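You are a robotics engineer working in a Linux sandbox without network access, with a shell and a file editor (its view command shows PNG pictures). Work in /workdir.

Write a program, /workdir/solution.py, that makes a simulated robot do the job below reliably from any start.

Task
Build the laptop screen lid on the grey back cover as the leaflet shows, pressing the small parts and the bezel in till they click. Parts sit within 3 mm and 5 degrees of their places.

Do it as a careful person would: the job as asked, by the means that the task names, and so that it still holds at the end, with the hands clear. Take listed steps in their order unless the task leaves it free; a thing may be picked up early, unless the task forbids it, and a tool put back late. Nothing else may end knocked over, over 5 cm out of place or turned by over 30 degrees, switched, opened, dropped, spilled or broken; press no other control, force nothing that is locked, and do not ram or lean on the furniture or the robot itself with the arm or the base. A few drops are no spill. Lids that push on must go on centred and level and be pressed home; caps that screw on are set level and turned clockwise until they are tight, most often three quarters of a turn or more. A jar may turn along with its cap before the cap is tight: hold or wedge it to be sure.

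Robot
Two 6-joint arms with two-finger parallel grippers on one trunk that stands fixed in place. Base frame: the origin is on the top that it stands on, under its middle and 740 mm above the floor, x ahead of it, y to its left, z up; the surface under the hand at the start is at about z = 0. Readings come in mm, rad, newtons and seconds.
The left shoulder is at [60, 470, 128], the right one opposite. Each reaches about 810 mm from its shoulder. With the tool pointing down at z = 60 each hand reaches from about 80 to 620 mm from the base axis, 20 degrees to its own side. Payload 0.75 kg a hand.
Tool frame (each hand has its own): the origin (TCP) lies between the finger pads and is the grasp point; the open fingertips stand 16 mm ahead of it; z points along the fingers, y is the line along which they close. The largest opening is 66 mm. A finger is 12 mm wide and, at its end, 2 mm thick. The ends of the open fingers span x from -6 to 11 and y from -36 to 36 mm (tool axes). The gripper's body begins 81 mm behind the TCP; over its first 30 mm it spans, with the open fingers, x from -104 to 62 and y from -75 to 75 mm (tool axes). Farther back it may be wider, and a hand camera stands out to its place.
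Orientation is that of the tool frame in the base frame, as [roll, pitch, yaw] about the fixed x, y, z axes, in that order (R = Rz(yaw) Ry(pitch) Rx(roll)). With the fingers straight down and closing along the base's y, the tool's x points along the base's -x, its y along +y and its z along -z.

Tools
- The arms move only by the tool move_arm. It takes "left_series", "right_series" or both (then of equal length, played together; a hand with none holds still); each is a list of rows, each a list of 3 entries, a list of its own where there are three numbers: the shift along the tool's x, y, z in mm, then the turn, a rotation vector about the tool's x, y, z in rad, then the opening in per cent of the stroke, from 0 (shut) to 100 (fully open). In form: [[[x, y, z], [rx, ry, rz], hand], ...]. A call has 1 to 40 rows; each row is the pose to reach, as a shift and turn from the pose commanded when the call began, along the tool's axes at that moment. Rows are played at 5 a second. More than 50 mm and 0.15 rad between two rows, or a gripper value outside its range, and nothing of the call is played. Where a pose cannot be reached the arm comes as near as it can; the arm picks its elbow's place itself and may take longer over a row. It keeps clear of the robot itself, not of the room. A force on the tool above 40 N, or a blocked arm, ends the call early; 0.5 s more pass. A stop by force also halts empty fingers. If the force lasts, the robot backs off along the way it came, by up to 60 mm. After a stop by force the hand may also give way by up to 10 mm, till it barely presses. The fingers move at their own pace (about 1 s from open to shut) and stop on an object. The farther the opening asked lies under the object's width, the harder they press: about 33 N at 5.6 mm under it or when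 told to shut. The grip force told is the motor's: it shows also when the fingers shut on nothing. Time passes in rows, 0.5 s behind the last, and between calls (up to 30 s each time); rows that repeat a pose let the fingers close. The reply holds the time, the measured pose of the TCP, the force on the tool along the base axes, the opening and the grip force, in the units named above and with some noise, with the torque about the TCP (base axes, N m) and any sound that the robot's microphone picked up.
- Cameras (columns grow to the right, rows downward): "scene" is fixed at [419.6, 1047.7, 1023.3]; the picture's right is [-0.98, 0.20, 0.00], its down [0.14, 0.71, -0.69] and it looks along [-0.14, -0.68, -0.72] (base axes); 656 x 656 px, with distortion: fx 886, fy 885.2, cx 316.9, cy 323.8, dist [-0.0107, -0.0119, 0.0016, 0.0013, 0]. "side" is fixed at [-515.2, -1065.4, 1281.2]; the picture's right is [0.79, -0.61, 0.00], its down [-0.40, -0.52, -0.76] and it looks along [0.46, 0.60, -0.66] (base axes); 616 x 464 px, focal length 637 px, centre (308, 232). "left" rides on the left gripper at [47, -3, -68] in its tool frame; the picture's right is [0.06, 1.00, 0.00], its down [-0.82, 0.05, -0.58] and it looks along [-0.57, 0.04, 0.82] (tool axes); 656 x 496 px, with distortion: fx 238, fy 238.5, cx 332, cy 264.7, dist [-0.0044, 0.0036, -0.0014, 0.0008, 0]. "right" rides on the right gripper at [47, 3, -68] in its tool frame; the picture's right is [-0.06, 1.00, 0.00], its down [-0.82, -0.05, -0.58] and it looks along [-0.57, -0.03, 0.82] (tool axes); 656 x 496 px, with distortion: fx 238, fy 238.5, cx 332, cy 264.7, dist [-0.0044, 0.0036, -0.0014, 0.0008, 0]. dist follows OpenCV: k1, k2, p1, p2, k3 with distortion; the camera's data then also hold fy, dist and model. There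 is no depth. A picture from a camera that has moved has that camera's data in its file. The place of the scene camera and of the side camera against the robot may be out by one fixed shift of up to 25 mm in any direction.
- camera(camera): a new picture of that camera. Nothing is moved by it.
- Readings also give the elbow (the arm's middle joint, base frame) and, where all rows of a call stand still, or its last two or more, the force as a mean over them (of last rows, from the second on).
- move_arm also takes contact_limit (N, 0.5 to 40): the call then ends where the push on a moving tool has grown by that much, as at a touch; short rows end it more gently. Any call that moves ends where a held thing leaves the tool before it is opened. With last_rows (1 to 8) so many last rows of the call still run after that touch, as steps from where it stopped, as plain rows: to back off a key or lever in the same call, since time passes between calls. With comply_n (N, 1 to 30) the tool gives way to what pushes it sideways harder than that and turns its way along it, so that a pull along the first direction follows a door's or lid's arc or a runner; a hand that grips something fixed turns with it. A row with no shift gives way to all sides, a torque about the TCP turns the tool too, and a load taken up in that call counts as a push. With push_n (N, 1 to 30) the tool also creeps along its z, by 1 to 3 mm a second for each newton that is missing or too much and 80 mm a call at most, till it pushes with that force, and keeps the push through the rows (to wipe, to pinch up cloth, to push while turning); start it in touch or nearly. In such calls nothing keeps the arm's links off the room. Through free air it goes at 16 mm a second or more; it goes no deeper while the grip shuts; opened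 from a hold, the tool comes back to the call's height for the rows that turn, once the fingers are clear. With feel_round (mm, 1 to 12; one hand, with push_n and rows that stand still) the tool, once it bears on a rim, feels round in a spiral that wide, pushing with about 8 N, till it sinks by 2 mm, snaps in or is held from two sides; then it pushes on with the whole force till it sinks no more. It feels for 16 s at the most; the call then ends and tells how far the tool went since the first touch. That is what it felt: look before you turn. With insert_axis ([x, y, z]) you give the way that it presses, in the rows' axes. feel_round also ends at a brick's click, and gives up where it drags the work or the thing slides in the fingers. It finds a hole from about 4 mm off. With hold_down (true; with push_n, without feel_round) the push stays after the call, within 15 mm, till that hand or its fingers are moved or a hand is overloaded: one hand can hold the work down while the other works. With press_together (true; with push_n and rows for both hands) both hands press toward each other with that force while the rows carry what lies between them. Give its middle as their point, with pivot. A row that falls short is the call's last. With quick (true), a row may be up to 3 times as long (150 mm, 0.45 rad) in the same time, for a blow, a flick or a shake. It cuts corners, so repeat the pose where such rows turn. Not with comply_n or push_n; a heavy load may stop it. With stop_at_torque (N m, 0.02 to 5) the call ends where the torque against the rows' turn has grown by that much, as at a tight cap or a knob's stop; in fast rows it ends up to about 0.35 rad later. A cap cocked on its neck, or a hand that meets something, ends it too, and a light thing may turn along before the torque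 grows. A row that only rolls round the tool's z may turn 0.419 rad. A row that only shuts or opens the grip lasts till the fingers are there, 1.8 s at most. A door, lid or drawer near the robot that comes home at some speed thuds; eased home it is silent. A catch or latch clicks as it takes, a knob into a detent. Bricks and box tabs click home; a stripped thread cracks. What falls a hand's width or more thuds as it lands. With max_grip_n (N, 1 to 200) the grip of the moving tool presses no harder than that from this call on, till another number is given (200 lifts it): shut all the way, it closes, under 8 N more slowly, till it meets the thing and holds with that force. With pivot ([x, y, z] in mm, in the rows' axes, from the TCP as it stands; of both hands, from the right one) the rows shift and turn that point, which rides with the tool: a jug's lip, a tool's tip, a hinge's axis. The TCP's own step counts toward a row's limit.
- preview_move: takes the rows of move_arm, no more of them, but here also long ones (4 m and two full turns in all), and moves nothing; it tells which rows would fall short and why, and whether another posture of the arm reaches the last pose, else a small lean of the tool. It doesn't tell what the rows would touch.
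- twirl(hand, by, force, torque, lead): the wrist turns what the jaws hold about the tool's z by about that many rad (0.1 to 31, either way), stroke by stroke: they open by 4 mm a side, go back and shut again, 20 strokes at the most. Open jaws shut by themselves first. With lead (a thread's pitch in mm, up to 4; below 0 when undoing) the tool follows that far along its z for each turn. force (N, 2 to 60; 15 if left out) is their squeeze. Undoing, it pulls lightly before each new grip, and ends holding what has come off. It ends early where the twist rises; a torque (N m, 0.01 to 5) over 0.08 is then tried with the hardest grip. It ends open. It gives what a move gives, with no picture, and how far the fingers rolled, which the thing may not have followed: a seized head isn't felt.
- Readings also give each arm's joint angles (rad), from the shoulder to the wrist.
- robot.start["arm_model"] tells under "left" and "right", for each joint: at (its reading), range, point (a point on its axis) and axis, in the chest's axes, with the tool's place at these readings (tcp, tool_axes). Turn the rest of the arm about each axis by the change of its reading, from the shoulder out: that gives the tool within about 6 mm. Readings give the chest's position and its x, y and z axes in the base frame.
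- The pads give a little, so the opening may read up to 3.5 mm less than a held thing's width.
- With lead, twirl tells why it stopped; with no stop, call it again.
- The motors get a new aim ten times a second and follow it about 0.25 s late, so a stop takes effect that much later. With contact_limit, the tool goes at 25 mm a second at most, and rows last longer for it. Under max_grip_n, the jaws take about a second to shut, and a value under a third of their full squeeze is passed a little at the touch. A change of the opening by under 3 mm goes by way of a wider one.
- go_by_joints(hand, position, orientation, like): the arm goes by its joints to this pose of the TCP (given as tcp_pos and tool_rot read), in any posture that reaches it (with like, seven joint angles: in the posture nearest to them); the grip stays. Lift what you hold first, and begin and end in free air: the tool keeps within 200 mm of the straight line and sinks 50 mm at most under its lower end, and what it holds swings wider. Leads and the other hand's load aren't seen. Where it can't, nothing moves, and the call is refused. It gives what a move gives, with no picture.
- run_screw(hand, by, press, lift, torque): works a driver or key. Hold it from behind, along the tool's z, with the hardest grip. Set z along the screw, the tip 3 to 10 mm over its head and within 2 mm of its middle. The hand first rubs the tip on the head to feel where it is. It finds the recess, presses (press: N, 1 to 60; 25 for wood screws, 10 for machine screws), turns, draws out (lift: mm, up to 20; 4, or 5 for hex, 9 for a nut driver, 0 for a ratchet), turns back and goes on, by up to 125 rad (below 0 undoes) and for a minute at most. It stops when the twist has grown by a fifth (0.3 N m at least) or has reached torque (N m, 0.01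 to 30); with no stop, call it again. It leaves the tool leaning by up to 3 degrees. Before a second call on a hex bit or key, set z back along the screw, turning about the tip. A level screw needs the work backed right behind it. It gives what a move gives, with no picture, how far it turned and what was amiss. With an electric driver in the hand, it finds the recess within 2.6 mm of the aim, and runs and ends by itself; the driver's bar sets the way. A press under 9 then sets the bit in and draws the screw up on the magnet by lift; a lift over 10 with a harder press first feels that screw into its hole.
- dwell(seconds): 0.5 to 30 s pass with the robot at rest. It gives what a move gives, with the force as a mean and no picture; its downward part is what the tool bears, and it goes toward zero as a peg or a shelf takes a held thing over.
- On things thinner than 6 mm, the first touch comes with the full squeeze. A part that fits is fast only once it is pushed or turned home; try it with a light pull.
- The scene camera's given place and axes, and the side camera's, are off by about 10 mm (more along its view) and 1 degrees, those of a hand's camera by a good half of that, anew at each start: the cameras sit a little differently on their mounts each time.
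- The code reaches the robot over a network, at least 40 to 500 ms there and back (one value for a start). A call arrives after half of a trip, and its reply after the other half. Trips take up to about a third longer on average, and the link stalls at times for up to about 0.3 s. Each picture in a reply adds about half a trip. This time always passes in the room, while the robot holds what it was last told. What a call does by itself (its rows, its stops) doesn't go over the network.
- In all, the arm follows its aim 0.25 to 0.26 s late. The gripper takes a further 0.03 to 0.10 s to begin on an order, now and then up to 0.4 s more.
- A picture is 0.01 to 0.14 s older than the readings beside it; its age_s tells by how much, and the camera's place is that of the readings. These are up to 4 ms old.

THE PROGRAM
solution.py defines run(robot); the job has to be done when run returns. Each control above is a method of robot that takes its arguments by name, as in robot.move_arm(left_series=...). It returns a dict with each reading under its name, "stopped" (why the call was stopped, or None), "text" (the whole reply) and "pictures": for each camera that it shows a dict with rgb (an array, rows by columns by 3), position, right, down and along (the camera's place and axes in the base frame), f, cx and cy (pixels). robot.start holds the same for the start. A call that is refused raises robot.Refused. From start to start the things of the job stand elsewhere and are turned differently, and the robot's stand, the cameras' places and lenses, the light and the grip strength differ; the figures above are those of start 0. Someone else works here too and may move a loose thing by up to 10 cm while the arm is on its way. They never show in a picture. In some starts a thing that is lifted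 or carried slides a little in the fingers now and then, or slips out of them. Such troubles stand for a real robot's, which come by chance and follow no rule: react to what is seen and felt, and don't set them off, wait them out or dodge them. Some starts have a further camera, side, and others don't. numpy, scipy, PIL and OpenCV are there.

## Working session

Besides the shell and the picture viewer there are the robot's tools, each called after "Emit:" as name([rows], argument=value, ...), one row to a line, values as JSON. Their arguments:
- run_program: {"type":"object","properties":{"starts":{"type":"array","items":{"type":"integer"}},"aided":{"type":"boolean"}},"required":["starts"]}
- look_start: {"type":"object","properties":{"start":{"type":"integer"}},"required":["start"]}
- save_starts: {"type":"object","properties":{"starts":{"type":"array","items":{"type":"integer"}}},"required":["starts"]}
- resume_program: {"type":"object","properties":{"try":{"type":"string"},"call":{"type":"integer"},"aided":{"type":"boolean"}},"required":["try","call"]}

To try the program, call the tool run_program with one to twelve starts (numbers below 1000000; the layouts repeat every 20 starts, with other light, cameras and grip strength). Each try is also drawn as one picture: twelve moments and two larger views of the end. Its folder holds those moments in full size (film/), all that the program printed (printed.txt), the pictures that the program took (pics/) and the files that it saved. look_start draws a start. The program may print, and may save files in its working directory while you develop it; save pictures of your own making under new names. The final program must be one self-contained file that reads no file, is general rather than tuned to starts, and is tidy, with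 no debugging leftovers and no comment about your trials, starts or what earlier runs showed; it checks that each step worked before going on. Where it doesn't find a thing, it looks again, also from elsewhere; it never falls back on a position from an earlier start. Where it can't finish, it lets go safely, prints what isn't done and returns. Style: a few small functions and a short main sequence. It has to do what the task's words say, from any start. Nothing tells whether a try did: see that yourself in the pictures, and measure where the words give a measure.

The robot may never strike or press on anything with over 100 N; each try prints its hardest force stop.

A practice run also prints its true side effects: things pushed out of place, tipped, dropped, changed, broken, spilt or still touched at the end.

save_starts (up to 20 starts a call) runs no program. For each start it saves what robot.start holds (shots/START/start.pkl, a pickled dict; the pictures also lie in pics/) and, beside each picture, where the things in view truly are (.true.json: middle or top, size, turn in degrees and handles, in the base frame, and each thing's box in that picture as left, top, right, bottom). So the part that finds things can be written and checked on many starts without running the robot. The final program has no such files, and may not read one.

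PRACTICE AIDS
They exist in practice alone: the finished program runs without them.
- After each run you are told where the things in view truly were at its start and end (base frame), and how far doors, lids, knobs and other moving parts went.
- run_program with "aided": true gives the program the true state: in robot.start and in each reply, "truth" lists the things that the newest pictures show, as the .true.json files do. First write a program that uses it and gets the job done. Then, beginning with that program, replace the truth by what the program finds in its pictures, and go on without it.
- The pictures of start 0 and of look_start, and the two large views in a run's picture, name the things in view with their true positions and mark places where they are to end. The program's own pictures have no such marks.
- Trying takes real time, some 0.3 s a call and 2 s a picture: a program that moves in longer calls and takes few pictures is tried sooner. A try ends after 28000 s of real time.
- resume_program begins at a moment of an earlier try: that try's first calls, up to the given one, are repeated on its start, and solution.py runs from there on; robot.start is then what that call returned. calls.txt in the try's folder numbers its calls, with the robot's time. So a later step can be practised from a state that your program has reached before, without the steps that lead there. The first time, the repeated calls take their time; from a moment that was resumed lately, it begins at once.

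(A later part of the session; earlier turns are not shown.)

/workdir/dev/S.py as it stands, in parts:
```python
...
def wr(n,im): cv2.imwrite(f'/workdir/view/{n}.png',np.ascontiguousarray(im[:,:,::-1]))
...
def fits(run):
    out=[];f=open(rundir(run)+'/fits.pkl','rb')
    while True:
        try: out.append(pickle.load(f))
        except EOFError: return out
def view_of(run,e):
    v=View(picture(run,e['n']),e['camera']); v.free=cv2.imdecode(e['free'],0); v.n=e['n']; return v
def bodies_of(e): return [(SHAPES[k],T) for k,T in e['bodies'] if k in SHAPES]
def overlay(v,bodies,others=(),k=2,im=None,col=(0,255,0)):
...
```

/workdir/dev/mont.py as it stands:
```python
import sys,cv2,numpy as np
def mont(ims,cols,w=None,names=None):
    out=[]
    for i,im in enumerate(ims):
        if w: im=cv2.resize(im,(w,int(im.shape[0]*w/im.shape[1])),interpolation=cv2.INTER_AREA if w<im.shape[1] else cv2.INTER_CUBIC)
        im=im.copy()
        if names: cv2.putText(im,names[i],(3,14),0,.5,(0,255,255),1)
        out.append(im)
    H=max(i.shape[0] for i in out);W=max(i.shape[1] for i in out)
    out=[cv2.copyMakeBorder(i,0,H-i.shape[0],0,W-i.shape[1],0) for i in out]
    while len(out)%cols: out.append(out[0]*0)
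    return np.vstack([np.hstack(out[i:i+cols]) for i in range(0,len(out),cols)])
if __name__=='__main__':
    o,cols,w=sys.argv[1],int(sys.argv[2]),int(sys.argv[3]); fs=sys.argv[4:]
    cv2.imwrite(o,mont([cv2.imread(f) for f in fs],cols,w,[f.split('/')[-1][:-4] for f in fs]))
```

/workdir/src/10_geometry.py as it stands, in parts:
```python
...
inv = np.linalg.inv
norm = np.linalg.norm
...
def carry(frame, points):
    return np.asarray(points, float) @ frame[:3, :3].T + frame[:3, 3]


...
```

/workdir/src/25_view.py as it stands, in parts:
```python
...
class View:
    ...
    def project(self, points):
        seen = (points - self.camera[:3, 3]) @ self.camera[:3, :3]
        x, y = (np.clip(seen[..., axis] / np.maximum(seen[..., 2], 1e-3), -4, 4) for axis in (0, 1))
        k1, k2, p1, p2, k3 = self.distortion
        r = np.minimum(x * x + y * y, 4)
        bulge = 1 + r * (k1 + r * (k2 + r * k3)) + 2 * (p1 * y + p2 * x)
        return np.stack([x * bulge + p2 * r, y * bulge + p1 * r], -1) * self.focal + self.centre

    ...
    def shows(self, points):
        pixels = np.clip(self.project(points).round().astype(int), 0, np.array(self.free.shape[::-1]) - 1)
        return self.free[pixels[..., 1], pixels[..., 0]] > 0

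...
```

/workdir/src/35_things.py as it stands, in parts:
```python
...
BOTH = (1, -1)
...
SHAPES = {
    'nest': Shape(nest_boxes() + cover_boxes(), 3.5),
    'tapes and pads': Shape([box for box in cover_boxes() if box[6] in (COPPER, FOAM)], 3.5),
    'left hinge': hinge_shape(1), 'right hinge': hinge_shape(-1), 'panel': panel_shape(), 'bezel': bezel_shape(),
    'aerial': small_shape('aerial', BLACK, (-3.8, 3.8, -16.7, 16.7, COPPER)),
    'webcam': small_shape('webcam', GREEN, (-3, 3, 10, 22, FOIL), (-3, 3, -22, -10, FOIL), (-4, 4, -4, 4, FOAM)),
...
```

View /workdir/view/v.png

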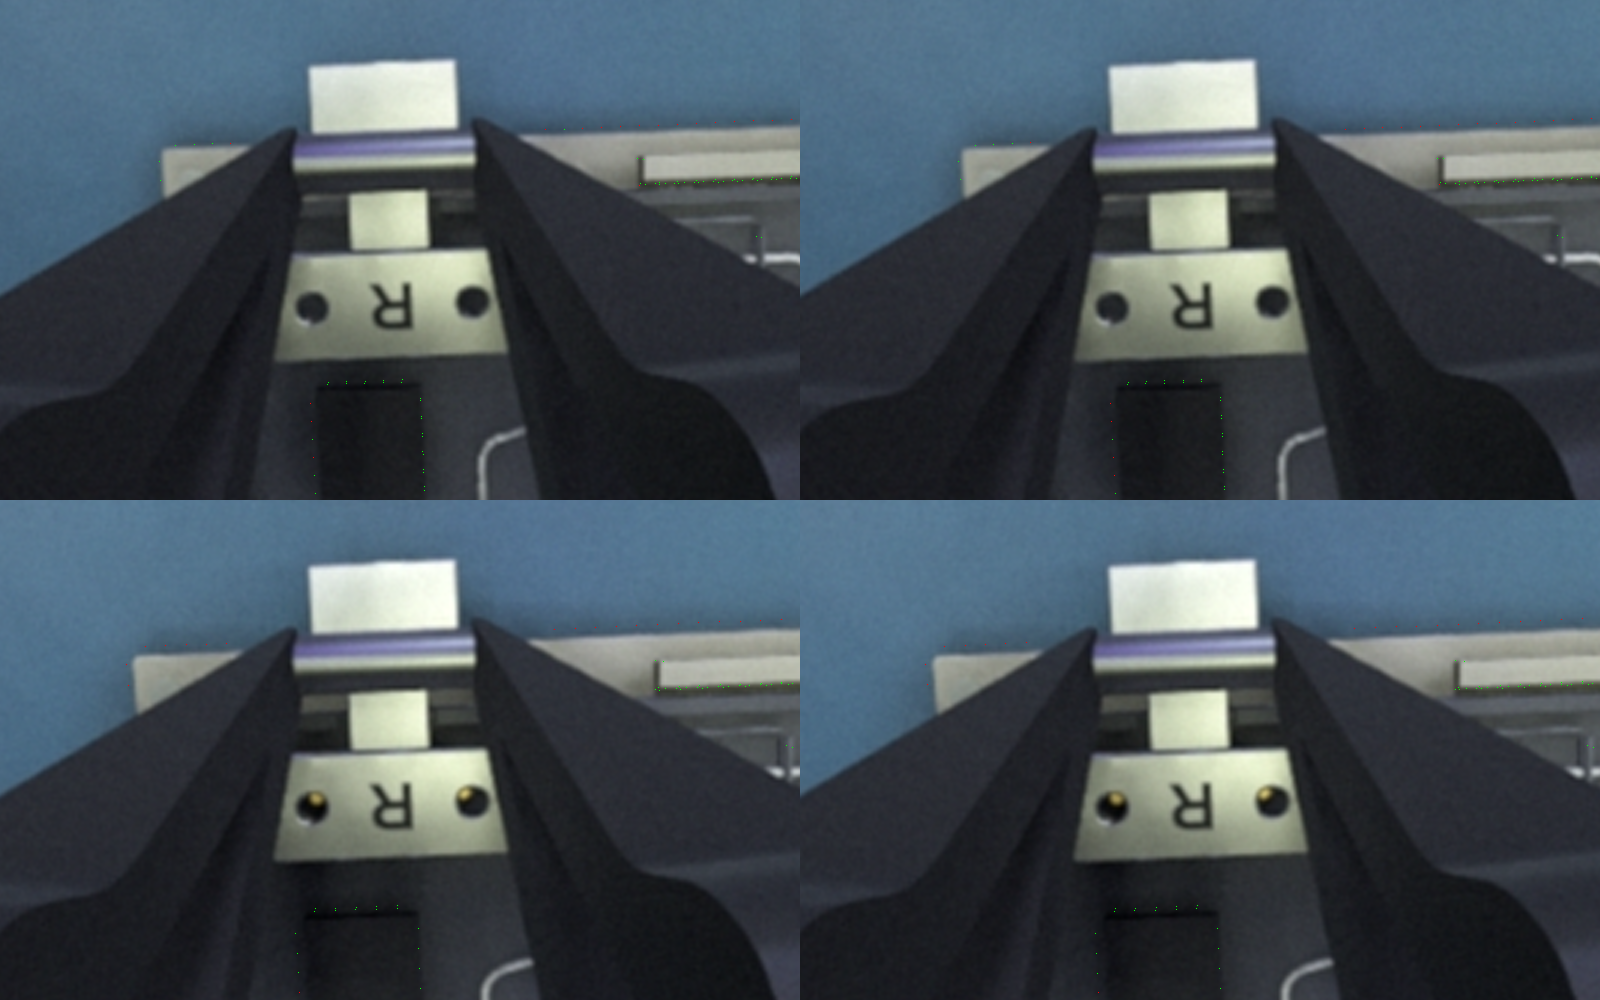

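```bash
cd /workdir/dev; export OMP_NUM_THREADS=1; cat > fence.py <<'E'
from S import *
C=[]
for d in sorted(glob.glob('/workdir/runs/017_*')):
    run=os.path.basename(d)
    for e in fits(run):
        if e['label']=='fix' and len(e['bodies'])<10:
            N=e['bodies'][0][1]
            for P,out in [((sx*107,sy*62,9),(sx,0,0)) for sx in BOTH for sy in BOTH]:
                r=carry(inv(N),e['camera'][:3,3])-P
                if norm(r)<135: C.append((np.degrees(np.arctan2(r@out,r[2])),abs(r[1])/r[2]*np.sign(r[1]*P[1]),norm(r),run,e,P))
ims=[];names=[]
for ang,side in ((-45,0),(-25,0),(0,0),(25,0),(45,0),(-30,.7),(-15,.7),(0,.7),(10,.9),(25,.7)):
    for c in sorted(C,key=lambda c:abs(c[0]-ang)+abs(c[1]-side)*30+c[2]/5):
        v=view_of(c[3],c[4]);N=c[4]['bodies'][0][1]
        if v.shows(carry(N,np.add(c[5],[(9,9,0),(-9,9,0),(9,-9,0),(-9,-9,0)]))).all():
            u=(v.project(carry(N,c[5]))*4).astype(int)
            if u.min()<160: continue
            ims.append(overlay(v,bodies_of(c[4]),[(SHAPES['mat'],N)],4)[u[1]-160:u[1]+160,u[0]-160:u[0]+160]);names.append(f'{c[0]:.0f} {c[1]:.1f} {c[3][9:]}');break
wr('v',mont(ims,5,None,names))
E
python3 fence.py
```

```text
(no output)
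```

View /workdir/view/v.png

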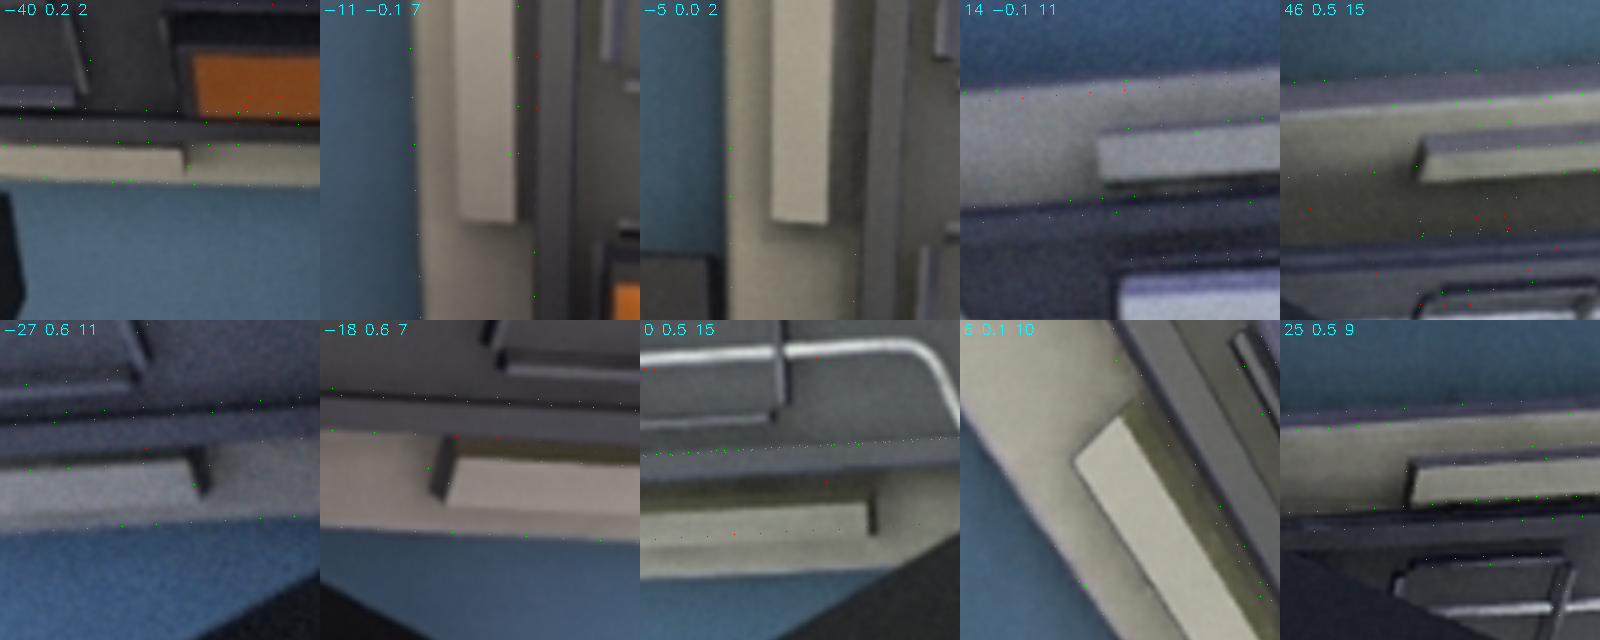

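```bash
cd /workdir && wc -l src/*.py && cat src/00_head.py src/10_geometry.py src/25_view.py
```

```text
   15 src/00_head.py
   70 src/10_geometry.py
   45 src/25_view.py
  205 src/30_fit.py
   93 src/35_things.py
  105 src/40_kinematics.py
   49 src/42_room.py
  189 src/45_arm.py
  153 src/50_search.py
  158 src/60_bench.py
  113 src/65_survey.py
   95 src/70_plan.py
  242 src/80_handling.py
  168 src/90_job.py
 1700 total
"""Builds the laptop screen lid on the grey back cover, in the order of the leaflet.

Everything is measured with the hand cameras, by laying box models of the things on the edges in the
pictures. Lengths are in mm, angles in rad and poses are 4 x 4 matrices. Each thing has its own frame
with z = 0 at its underside, turned as it lies in the finished lid: x away from the robot, y to the left.
"""
import collections
import functools
import itertools
import re

import cv2
import numpy as np
from scipy.spatial.distance import cdist
from scipy.spatial.transform import Rotation
# ---------------------------------------------------------------- geometry

inv = np.linalg.inv
norm = np.linalg.norm
rad = np.radians
UP = np.array([0., 0., 1.])


def rot(vector):
    return cv2.Rodrigues(np.array(vector, float))[0]


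def rot_vector(matrix):
    return Rotation.from_matrix(matrix[:3, :3]).as_rotvec()


def rot_x(angle):
    return rot([angle, 0, 0])


def rot_y(angle):
    return rot([0, angle, 0])


def rot_z(angle):
    return rot([0, 0, angle])


def pose(place=(0, 0, 0), turn=None):
    result = np.eye(4)
    result[:3, 3] = place
    if turn is not None:
        result[:3, :3] = turn
    return result


def flat(x, y, z, yaw=0.):
    return pose((x, y, z), rot_z(yaw))


def carry(frame, points):
    return np.asarray(points, float) @ frame[:3, :3].T + frame[:3, 3]


def nudge(step, pivot):
    """The motion that turns by step[3:] about the pivot and shifts by step[:3]."""
    turn = rot(step[3:])
    return pose(pivot + step[:3] - turn @ pivot, turn)


def difference(goal, now):
    """The step that nudges the pose now, about its own origin, to the goal."""
    return np.r_[goal[:3, 3] - now[:3, 3], rot_vector(goal[:3, :3] @ now[:3, :3].T)]


def yaw_of(frame):
    return np.arctan2(frame[1, 0] - frame[0, 1], frame[0, 0] + frame[1, 1])


def tilt_of(frame):
    return np.arccos(np.clip(frame[2, 2], -1, 1))


def wrap(angle, period=2 * np.pi):
    return (angle + period / 2) % period - period / 2


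def spread_of(across, up, tilt, yaw):
    """The covariance of a pose that may be off by so much."""
    return np.diag(np.square([across, across, up, tilt, tilt, yaw]))
# ---------------------------------------------------------------- pictures

class View:
    """A picture, the pose of its camera and a mask of the pixels that the fingers leave free."""

    def __init__(self, picture, camera):
        self.rgb, self.camera = picture['rgb'], camera
        self.focal = np.array([picture['f'], picture.get('fy', picture['f'])], float)
        self.centre = np.array([picture['cx'], picture['cy']], float)
        self.distortion = np.array(picture.get('dist', np.zeros(5)), float)
        self.smooth = cv2.GaussianBlur(self.rgb.astype('f4'), (0, 0), .7)
        self.grain = 1.2 * np.median(norm(self.smooth[::5, 2::4] - self.smooth[::5, :-2:4], axis=2))
        self.free = np.zeros(self.rgb.shape[:2], 'u1')
        self.free[3:-3, 3:-3] = 1

    def project(self, points):
        seen = (points - self.camera[:3, 3]) @ self.camera[:3, :3]
        x, y = (np.clip(seen[..., axis] / np.maximum(seen[..., 2], 1e-3), -4, 4) for axis in (0, 1))
        k1, k2, p1, p2, k3 = self.distortion
        r = np.minimum(x * x + y * y, 4)
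        bulge = 1 + r * (k1 + r * (k2 + r * k3)) + 2 * (p1 * y + p2 * x)
        return np.stack([x * bulge + p2 * r, y * bulge + p1 * r], -1) * self.focal + self.centre

    def rays(self, pixels):
        if not len(pixels):
            return np.zeros((0, 3))
        plain = cv2.undistortPoints(((pixels - self.centre) / self.focal)[:, None], np.eye(3), self.distortion)
        return np.c_[plain[:, 0], np.ones(len(plain))] @ self.camera[:3, :3].T

    def shows(self, points):
        pixels = np.clip(self.project(points).round().astype(int), 0, np.array(self.free.shape[::-1]) - 1)
        return self.free[pixels[..., 1], pixels[..., 0]] > 0

    def edge_normals(self, points, along):
        """Where edge points show, the direction across the edge there and the pixels to the next point."""
        pixels = self.project(points)
        tangents = self.project(points + along) - pixels
        lengths = norm(tangents, axis=1) + 1e-9
        return pixels, np.c_[tangents[:, 1], -tangents[:, 0]] / lengths[:, None], lengths

    def edge_slopes(self, points, normals):
        """How many pixels each point moves across its edge for a mm along the three axes."""
        seen = (points - self.camera[:3, 3]) @ self.camera[:3, :3]
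        slopes = np.c_[normals, -(normals * seen[:, :2]).sum(1) / seen[:, 2]] * (self.focal[0] / seen[:, 2:])
        return slopes @ self.camera[:3, :3].T
```

```bash
cd /workdir && cat src/30_fit.py src/35_things.py
```

```text
# ---------------------------------------------------------------- fitting box models to pictures

class Shape:
    """A rigid thing made of boxes (x0, x1, y0, y1, z0, z1, colour), with points along their edges.

    The boxes in rounded stand for round parts: they hide things but have no edges. The rings
    (x, y, z, radius) are round holes in top faces.
    """

    def __init__(self, boxes, spacing=1., rounded=(), rings=()):
        every = list(boxes) + list(rounded)
        self.low = np.array([[min(b[0:2]), min(b[2:4]), min(b[4:6])] for b in every], 'f4')
        self.high = np.array([[max(b[0:2]), max(b[2:4]), max(b[4:6])] for b in every], 'f4')
        self.colours = np.array([b[6] for b in every], float)
        self.size = (self.high.max(0) - self.low.min(0)).astype(float)
        edges = []
        for low, high in zip(self.low[:len(boxes)], self.high):
            for side in itertools.product((-1, 0, 1), repeat=3):
                if side.count(0) == 1:
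                    along = np.array(side) == 0
                    count = int(((high - low) @ along - 1) / spacing)
                    middle = (low + high + (high - low) * side) / 2
                    edges.append([(middle + (k - (count - 1) / 2) * spacing * along, along * spacing, side)
                                  for k in range(count)])
        for (*centre, radius), quarter in itertools.product(rings, range(4)):
            turns = [rot_z(np.pi / 2 * (quarter + k / 3)) for k in range(3)]
            edges.append([(centre + turn[:, 0] * radius, turn[:, 1] * radius / 2, UP) for turn in turns])
        self.points, self.along, self.sides = np.array(sum(edges, []), float).transpose(1, 0, 2)
        self.edge_numbers = np.repeat(np.arange(len(edges)), [len(edge) for edge in edges])

    def cast(self, eye, rays):
        """For rays in the shape's frame: the distance to the first box, its index and its face's axis."""
        scale = 1 / np.where(abs(rays) < 1e-9, 1e-9, rays).astype('f4')
        enter, leave = [], []
        for axis in range(3):
            a = np.outer(scale[:, axis], self.low[:, axis] - np.float32(eye[axis]))
            b = np.outer(scale[:, axis], self.high[:, axis] - np.float32(eye[axis]))
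            enter.append(np.minimum(a, b))
            leave.append(np.maximum(a, b))
        near = np.maximum.reduce(enter)
        near[(near > np.minimum.reduce(leave)) | (near < 0)] = np.inf
        every, box = np.arange(len(rays)), near.argmin(1)
        return near[every, box], box, np.argmax([e[every, box] for e in enter], 0)

    def distances(self, points, axes=3):
        """How far the points are from the shape; with two axes, as seen from above."""
        points = points[:, None, :axes]
        beyond = np.maximum(np.maximum(self.low[:, :axes] - points, points - self.high[:, :axes]), 0)
        return np.sqrt((beyond * beyond).sum(2).min(1))


def trace(bodies, eye, rays):
    """What each ray meets among the (shape, pose) bodies: distance, colour (-1: nothing), face axis."""
    distance, colour, face = np.full(len(rays), np.inf), np.full((len(rays), 3), -1.), np.full(len(rays), 2)
    for shape, frame in bodies:
        far, box, axis = shape.cast(carry(inv(frame), eye), rays @ frame[:3, :3])
        nearer = far < distance
        distance[nearer], colour[nearer], face[nearer] = far[nearer], shape.colours[box[nearer]], axis[nearer]
    return distance, colour, face


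Edges = collections.namedtuple('Edges', 'points along colour_steps weights numbers')


def visible_edges(view, bodies, others=()):
    """The edge points of the bodies that should show in the view, among the other bodies."""
    eye = view.camera[:3, 3]
    parts = []
    for index, (shape, frame) in enumerate(bodies):
        facing = ((carry(inv(frame), eye) - shape.points) * shape.sides > 0).any(1)
        parts.append((carry(frame, shape.points[facing]), shape.along[facing] @ frame[:3, :3].T,
                      shape.edge_numbers[facing] * len(bodies) + index, abs(shape.sides[facing]).sum(1) == 1))
    points, along, numbers, ring = map(np.concatenate, zip(*parts))
    scene = list(bodies) + list(others)
    keep = view.shows(points)
    keep[keep] = trace(scene, eye, points[keep] - eye)[0] > .997
    points, along, numbers, ring = points[keep], along[keep], numbers[keep], ring[keep]
    pixels, normals, lengths = view.edge_normals(points, along)
    _, before, face_before = trace(scene, eye, view.rays(pixels - 1.2 * normals))
    _, after, face_after = trace(scene, eye, view.rays(pixels + 1.2 * normals))
    unlike = (before != after).any(1) | ring
    step = after * np.where(face_after == 2, 1, .7)[:, None] - before * np.where(face_before == 2, 1, .7)[:, None]
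    step[~unlike | (before[:, 0] < 0) | (after[:, 0] < 0) | (norm(step, axis=1) < 40)] = 0
    weights = np.minimum(lengths / 3, 1) * np.where(unlike, 1, .4)
    keep = unlike | (face_before != face_after)
    return Edges(points[keep], along[keep], step[keep], weights[keep], numbers[keep])


def edge_candidates(view, pixels, normals, steps, reach):
    """The strongest edges across each point, within reach pixels: their offsets and strengths (0 to 1)."""
    offsets = np.arange(-reach - 1.5, reach + 1.6, .5)
    where = (pixels[:, None] + offsets[None, :, None] * normals[:, None]).astype('f4')
    profile = cv2.remap(view.smooth, where, None, cv2.INTER_LINEAR)
    free = cv2.remap(view.free, where, None, cv2.INTER_NEAREST)
    change = profile[:, 4:] - profile[:, :-4]
    size = norm(change, axis=2)
    agrees = np.einsum('nsc,nc->ns', change, steps) >= .2 * size * norm(steps, axis=1)[:, None]
    a, b, c = size[:, :-2], size[:, 1:-1], size[:, 2:]
    contrast = np.maximum(b - view.grain, 0) / (profile[:, 3:-3].mean(2) + 25)
    strength = contrast ** 2 / (contrast ** 2 + .01) * ((b > a) & (b >= c) & agrees[:, 1:-1]) * free[:, 3:-3]
    exact = offsets[3:-3] + np.clip(.25 * (a - c) / np.minimum(a - 2 * b + c, -1e-6), -.5, .5)
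    best = np.argsort(-strength, 1)[:, :5]
    return np.take_along_axis(exact, best, 1), np.take_along_axis(strength, best, 1)


Fit = collections.namedtuple('Fit', 'motion score support spread')


def fit_edges(view, edges_after, pivot, spread, reaches, step):
    """The motion, from step on, that lays a model's edges, as edges_after(motion) gives them, on the picture's.

    A spread is the covariance of a motion (3 shifts, 3 turns about the pivot). The score is the share
    of the edge points that were found, the support their number.
    """
    prior = inv(spread)
    for reach in reaches:
        motion = nudge(step, pivot)
        edges = edges_after(motion)
        if len(edges.points) < 6:
            return Fit(np.eye(4), 0., 0., spread)
        pixels, normals, _ = view.edge_normals(edges.points, edges.along)
        offsets, strengths = edge_candidates(view, pixels, normals, edges.colour_steps, reach)
        at_rest = carry(inv(motion), edges.points)
        for blur in np.geomspace(reach / 2, max(reach / 7, .55), 8):
            points = carry(nudge(step, pivot), at_rest)
            misses = offsets - ((view.project(points) - pixels) * normals).sum(1)[:, None]
            likely = strengths * np.exp(-.5 * (misses / blur) ** 2)
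            total = likely.sum(1) + 1e-12
            trust = edges.weights * total / (total + .1)
            # The points of one edge share its error, so a long edge counts for little more than a short one.
            trust /= (1 + np.bincount(edges.numbers, trust)[edges.numbers] / (10 * blur ** 2)) * (blur ** 2 + .5)
            slopes = view.edge_slopes(points, normals)
            jacobian = np.c_[slopes, np.cross(points - pivot - step[:3], slopes)]
            information = jacobian.T @ (jacobian * trust[:, None]) + prior
            pull = jacobian.T @ (trust * (likely * misses).sum(1) / total) - prior @ step
            change = np.linalg.solve(information, pull)
            step = np.r_[step[:3] + change[:3], rot_vector(rot(change[3:]) @ rot(step[3:]))]
    support = edges.weights @ (strengths * np.exp(-.5 * (misses / .8) ** 2)).max(1)
    return Fit(nudge(step, pivot), support / edges.weights.sum(), support, inv(information))


def best_fit(view, edges_after, pivot, spread, tries=1, reaches=(12, 6, 3)):
    """The best of several fits: the first half start anywhere in the spread, the others near the best so far."""
    def step_of(fit):
        return difference(fit.motion @ pose(pivot), pose(pivot))

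    def merit(fit):
        return fit.score - .004 * step_of(fit) @ inv(spread) @ step_of(fit)

    dice = np.random.default_rng(0)
    best = fit_edges(view, edges_after, pivot, spread, reaches, np.zeros(6))
    for number in range(1, tries):
        step = np.linalg.cholesky(spread) @ dice.normal(size=6)
        fit = fit_edges(view, edges_after, pivot, spread, reaches, step / 2 + step_of(best) if number > tries / 2 else step)
        if merit(fit) > merit(best) + .01 and fit.support > best.support * .7:
            best = fit
    return best


def fit_bodies(view, bodies, others, pivot, spread, tries=1, reaches=(12, 6, 3)):
    """The common motion of the (shape, pose) bodies that lays them on the picture."""
    def edges_after(motion):
        return visible_edges(view, [(shape, motion @ frame) for shape, frame in bodies], others)
    return best_fit(view, edges_after, pivot, spread, tries, reaches)


class Thing:
    """A thing's pose, the covariance of that pose and how clearly it was recognised. It serves as a body."""

    def __init__(self, kind, frame, spread=spread_of(3, 1, .01, .05), clarity=1.):
        self.kind, self.shape, self.pose, self.spread, self.clarity = kind, SHAPES[kind], frame, spread, clarity

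    def __iter__(self):
        return iter((self.shape, self.pose))

    @property
    def place(self):
        return self.pose[:3, 3]

    def points(self, count=40):
        return carry(self.pose, self.shape.points[::max(len(self.shape.points) // count, 1)])

    def gaps(self, points):
        """How far the points lie from it, as seen from above."""
        return self.shape.distances(carry(inv(self.pose), points), 2)

    def spans(self, points, margin):
        """Whether the points lie within its outer bounds, as seen from above."""
        points = carry(inv(self.pose), points)
        return ((points > self.shape.low.min(0) - margin) & (points < self.shape.high.max(0) + margin))[:, :2].all(1)

    def loosen(self, spread, pivot):
        """Allows for a further motion about the pivot with that covariance."""
        effect = np.eye(6)
        effect[:3, 3:] = np.cross(np.eye(3), pivot - self.place)
        self.spread = self.spread + effect @ spread @ effect.T

    def measure(self, view, others, tries=2, reaches=(12, 6, 3), least=.4):
        """Fits it to the view, and takes the new pose if the fit scores at least that much."""
        fit = fit_bodies(view, [self], [body for body in others if body is not self], self.place, self.spread, tries, reaches)
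        #> before = self.pose
        if fit.score >= least:
            self.pose, self.spread = fit.motion @ self.pose, fit.spread
        #> if least: note_measure(self, view, fit, before)
        return fit
# ---------------------------------------------------------------- the things of the job

BEIGE, GREY, FOIL, FOAM, MAT = (180, 175, 170), (80, 80, 92), (170, 170, 175), (45, 45, 50), (75, 110, 145)
BLACK, GLASS, SILVER, CREAM = (35, 35, 38), (20, 20, 24), (160, 160, 165), (190, 185, 170)
COPPER, GOLD, RED, PINK = (205, 125, 60), (170, 135, 50), (175, 45, 45), (205, 85, 125)
GREEN, BLUE, WHITE = (35, 95, 65), (30, 80, 150), (205, 205, 210)
STEEL = (-2, -2, -2)  # mirrors its surroundings, so it may show in any colour
FLOOR = 9.  # the inside of the cover, above the table
BOTH = (1, -1)

# length, width, height and the seats (x, y, z) on the cover
SMALL_PARTS = {
    'aerial': (36, 9, 6, [(91.4, 85.3, FLOOR), (91.4, -85.3, FLOOR)]),
    'microphone': (16, 9, 6, [(91.4, 46.1, FLOOR)]),
    'webcam': (54, 9, 6, [(91.4, 0, FLOOR)]),
    'catch': (12, 9, 6, [(91.4, -46.1, FLOOR)]),
    'clip': (18, 12, 7, [(-88.6, 55, FLOOR), (-88.6, -55, FLOOR)]),
    'cap': (30, 13, 8, [(-110.2, 112, FLOOR + 3), (-110.2, -112, FLOOR + 3)]),
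    'bumper': (16, 7, 8, [(90, 126, FLOOR + 5), (90, -126, FLOOR + 5)]),
}


def nest_boxes():
    boxes = [(-113.2, 113.2, -155.7, 155.7, .7, 5.7, BEIGE)]
    for s in BOTH:
        boxes += [(s * 104.7, s * 109.5, -65.2, 65.2, 5.7, 9.5, BEIGE),
                  (-46.3, 46.3, s * 147.2, s * 151.9, 5.7, 9.5, BEIGE)]
    return boxes


def cover_boxes():
    def raised(x0, x1, y0, y1, height, colour=GREY):
        return x0, x1, y0, y1, FLOOR, FLOOR + height, colour
    boxes = [(-102.5, 102.5, -145, 145, 5.7, FLOOR, GREY), raised(-50, 60, -85, 85, .2, FOIL),
             raised(99.5, 102.5, -145, 145, 2), raised(-102.5, -99.5, -104, 104, 2)]
    for s in BOTH:
        boxes += [raised(x, x + 12, s * 91, s * 102, 1.2, COPPER) for x in (-30, 30)]
        boxes += [raised(x, x + 24.8, s * 107.6, s * 128.4, 1.2, FOAM) for x in (-67.3, 47.7)]
        boxes += [raised(-89.9, -87.3, s * y - 1.3, s * y + 1.3, 5, GOLD) for y in (100.2, 124.2)]
        boxes += [raised(-102.5, 102.5, s * 142, s * 145, 2), raised(-102.5, -99.5, s * 120, s * 145, 2),
                  raised(82.8, 84.8, s * 105, s * 119, 5.2), raised(-76.4, -77.8, s * 71, s * 85, 5.2),
                  raised(30, 54, s * 134.6, s * 137, 5.2)]
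    for length, width, _, seats in SMALL_PARTS.values():
        a, b = width / 2 + 1.35, length / 2 + 1.35
        for (x, y, z), s in itertools.product(seats, BOTH):
            if z == FLOOR:
                boxes += [raised(x + s * a, x + s * (a + .7), y - b + 1, y + b - 1, 1.9),
                          raised(x - a + 1, x + a - 1, y + s * b, y + s * (b + .7), 1.9)]
    return boxes


def hinge_shape(s):
    """The left (s = 1) or right hinge, with its origin between the two holes."""
    return Shape([(-7.9, 7.9, -s * 19.8, s * 27.8, 0, 1.7, STEEL), (-18, -7.9, -6, 6, 0, 1, STEEL),
                  (-36, -23, -11, 11, 0, .8, STEEL), (7.9, 105.5, s * 24, s * 27.8, 0, 5.2, STEEL)], 1.5,
                 rounded=[(-25, -16, -13, 13, .5, 8.5, STEEL)], rings=[(0, 12, 1.7, 2.4), (0, -12, 1.7, 2.4)])


def panel_shape():
    return Shape([(-79, 79, -134, 134, 0, 2.9, SILVER), (-69.3, 76.3, -131, 131, 2.9, 3, GLASS),
                  (-79, -69.3, -110.5, 110.5, 2.9, 3, CREAM)]
                 + [(-9, 15, s * 84.5, s * 86.1, 3, 22, BLUE) for s in BOTH], 2.5)


def bezel_shape():
    boxes = [(-102.5, -69.8, -145, 145, 8.4, 9, BLACK), (75.8, 102.5, -117.7, 117.7, 8.4, 9, BLACK)]
    for s in BOTH:
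        boxes += [(-69.8, 75.8, s * 128.8, s * 145, 8.4, 9, BLACK), (75.8, 102.5, s * 134.3, s * 145, 8.4, 9, BLACK),
                  (75.8, 86.1, s * 117.7, s * 134.3, 8.4, 9, BLACK), (93.8, 102.5, s * 117.7, s * 134.3, 8.4, 9, BLACK),
                  (s * 101, s * 102.5, -145, 145, 2.8, 8.4, BLACK), (-102.5, 102.5, s * 143.5, s * 145, 2.8, 8.4, BLACK)]
    return Shape(boxes, 2.5)


def small_shape(kind, colour, *marks, rings=()):
    """A small part, with marks (x0, x1, y0, y1, colour) on its top. Its rounded edges make it look a little smaller."""
    length, width, height = np.subtract(SMALL_PARTS[kind][:3], (.4, .4, .2))
    return Shape([(-width / 2, width / 2, -length / 2, length / 2, .2, height, colour)]
                 + [(*mark[:4], height, height + .05, mark[4]) for mark in marks], rings=rings)


SHAPES = {
    'nest': Shape(nest_boxes() + cover_boxes(), 3.5),
    'tapes and pads': Shape([box for box in cover_boxes() if box[6] in (COPPER, FOAM)], 3.5),
    'left hinge': hinge_shape(1), 'right hinge': hinge_shape(-1), 'panel': panel_shape(), 'bezel': bezel_shape(),
    'aerial': small_shape('aerial', BLACK, (-3.8, 3.8, -16.7, 16.7, COPPER)),
    'webcam': small_shape('webcam', GREEN, (-3, 3, 10, 22, FOIL), (-3, 3, -22, -10, FOIL), (-4, 4, -4, 4, FOAM)),
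    'microphone': small_shape('microphone', PINK, rings=[(0, 0, 5.8, 1.5)]), 'catch': small_shape('catch', GOLD),
    'clip': small_shape('clip', WHITE), 'cap': small_shape('cap', BLACK), 'bumper': small_shape('bumper', RED),
    'long bar': Shape([(-7.5, 7.5, -110, 110, 0, 12, BEIGE)], 2.5),
    'short bar': Shape([(-7.5, 7.5, -60, 60, 0, 12, BEIGE)], 2.5),
    'leaflet': Shape([(0, 328, -210, 210, -3, 0, WHITE)], 6),
    'mat': Shape([(-140, 140, -200, 200, -1, 0, MAT)], 100),
}
```

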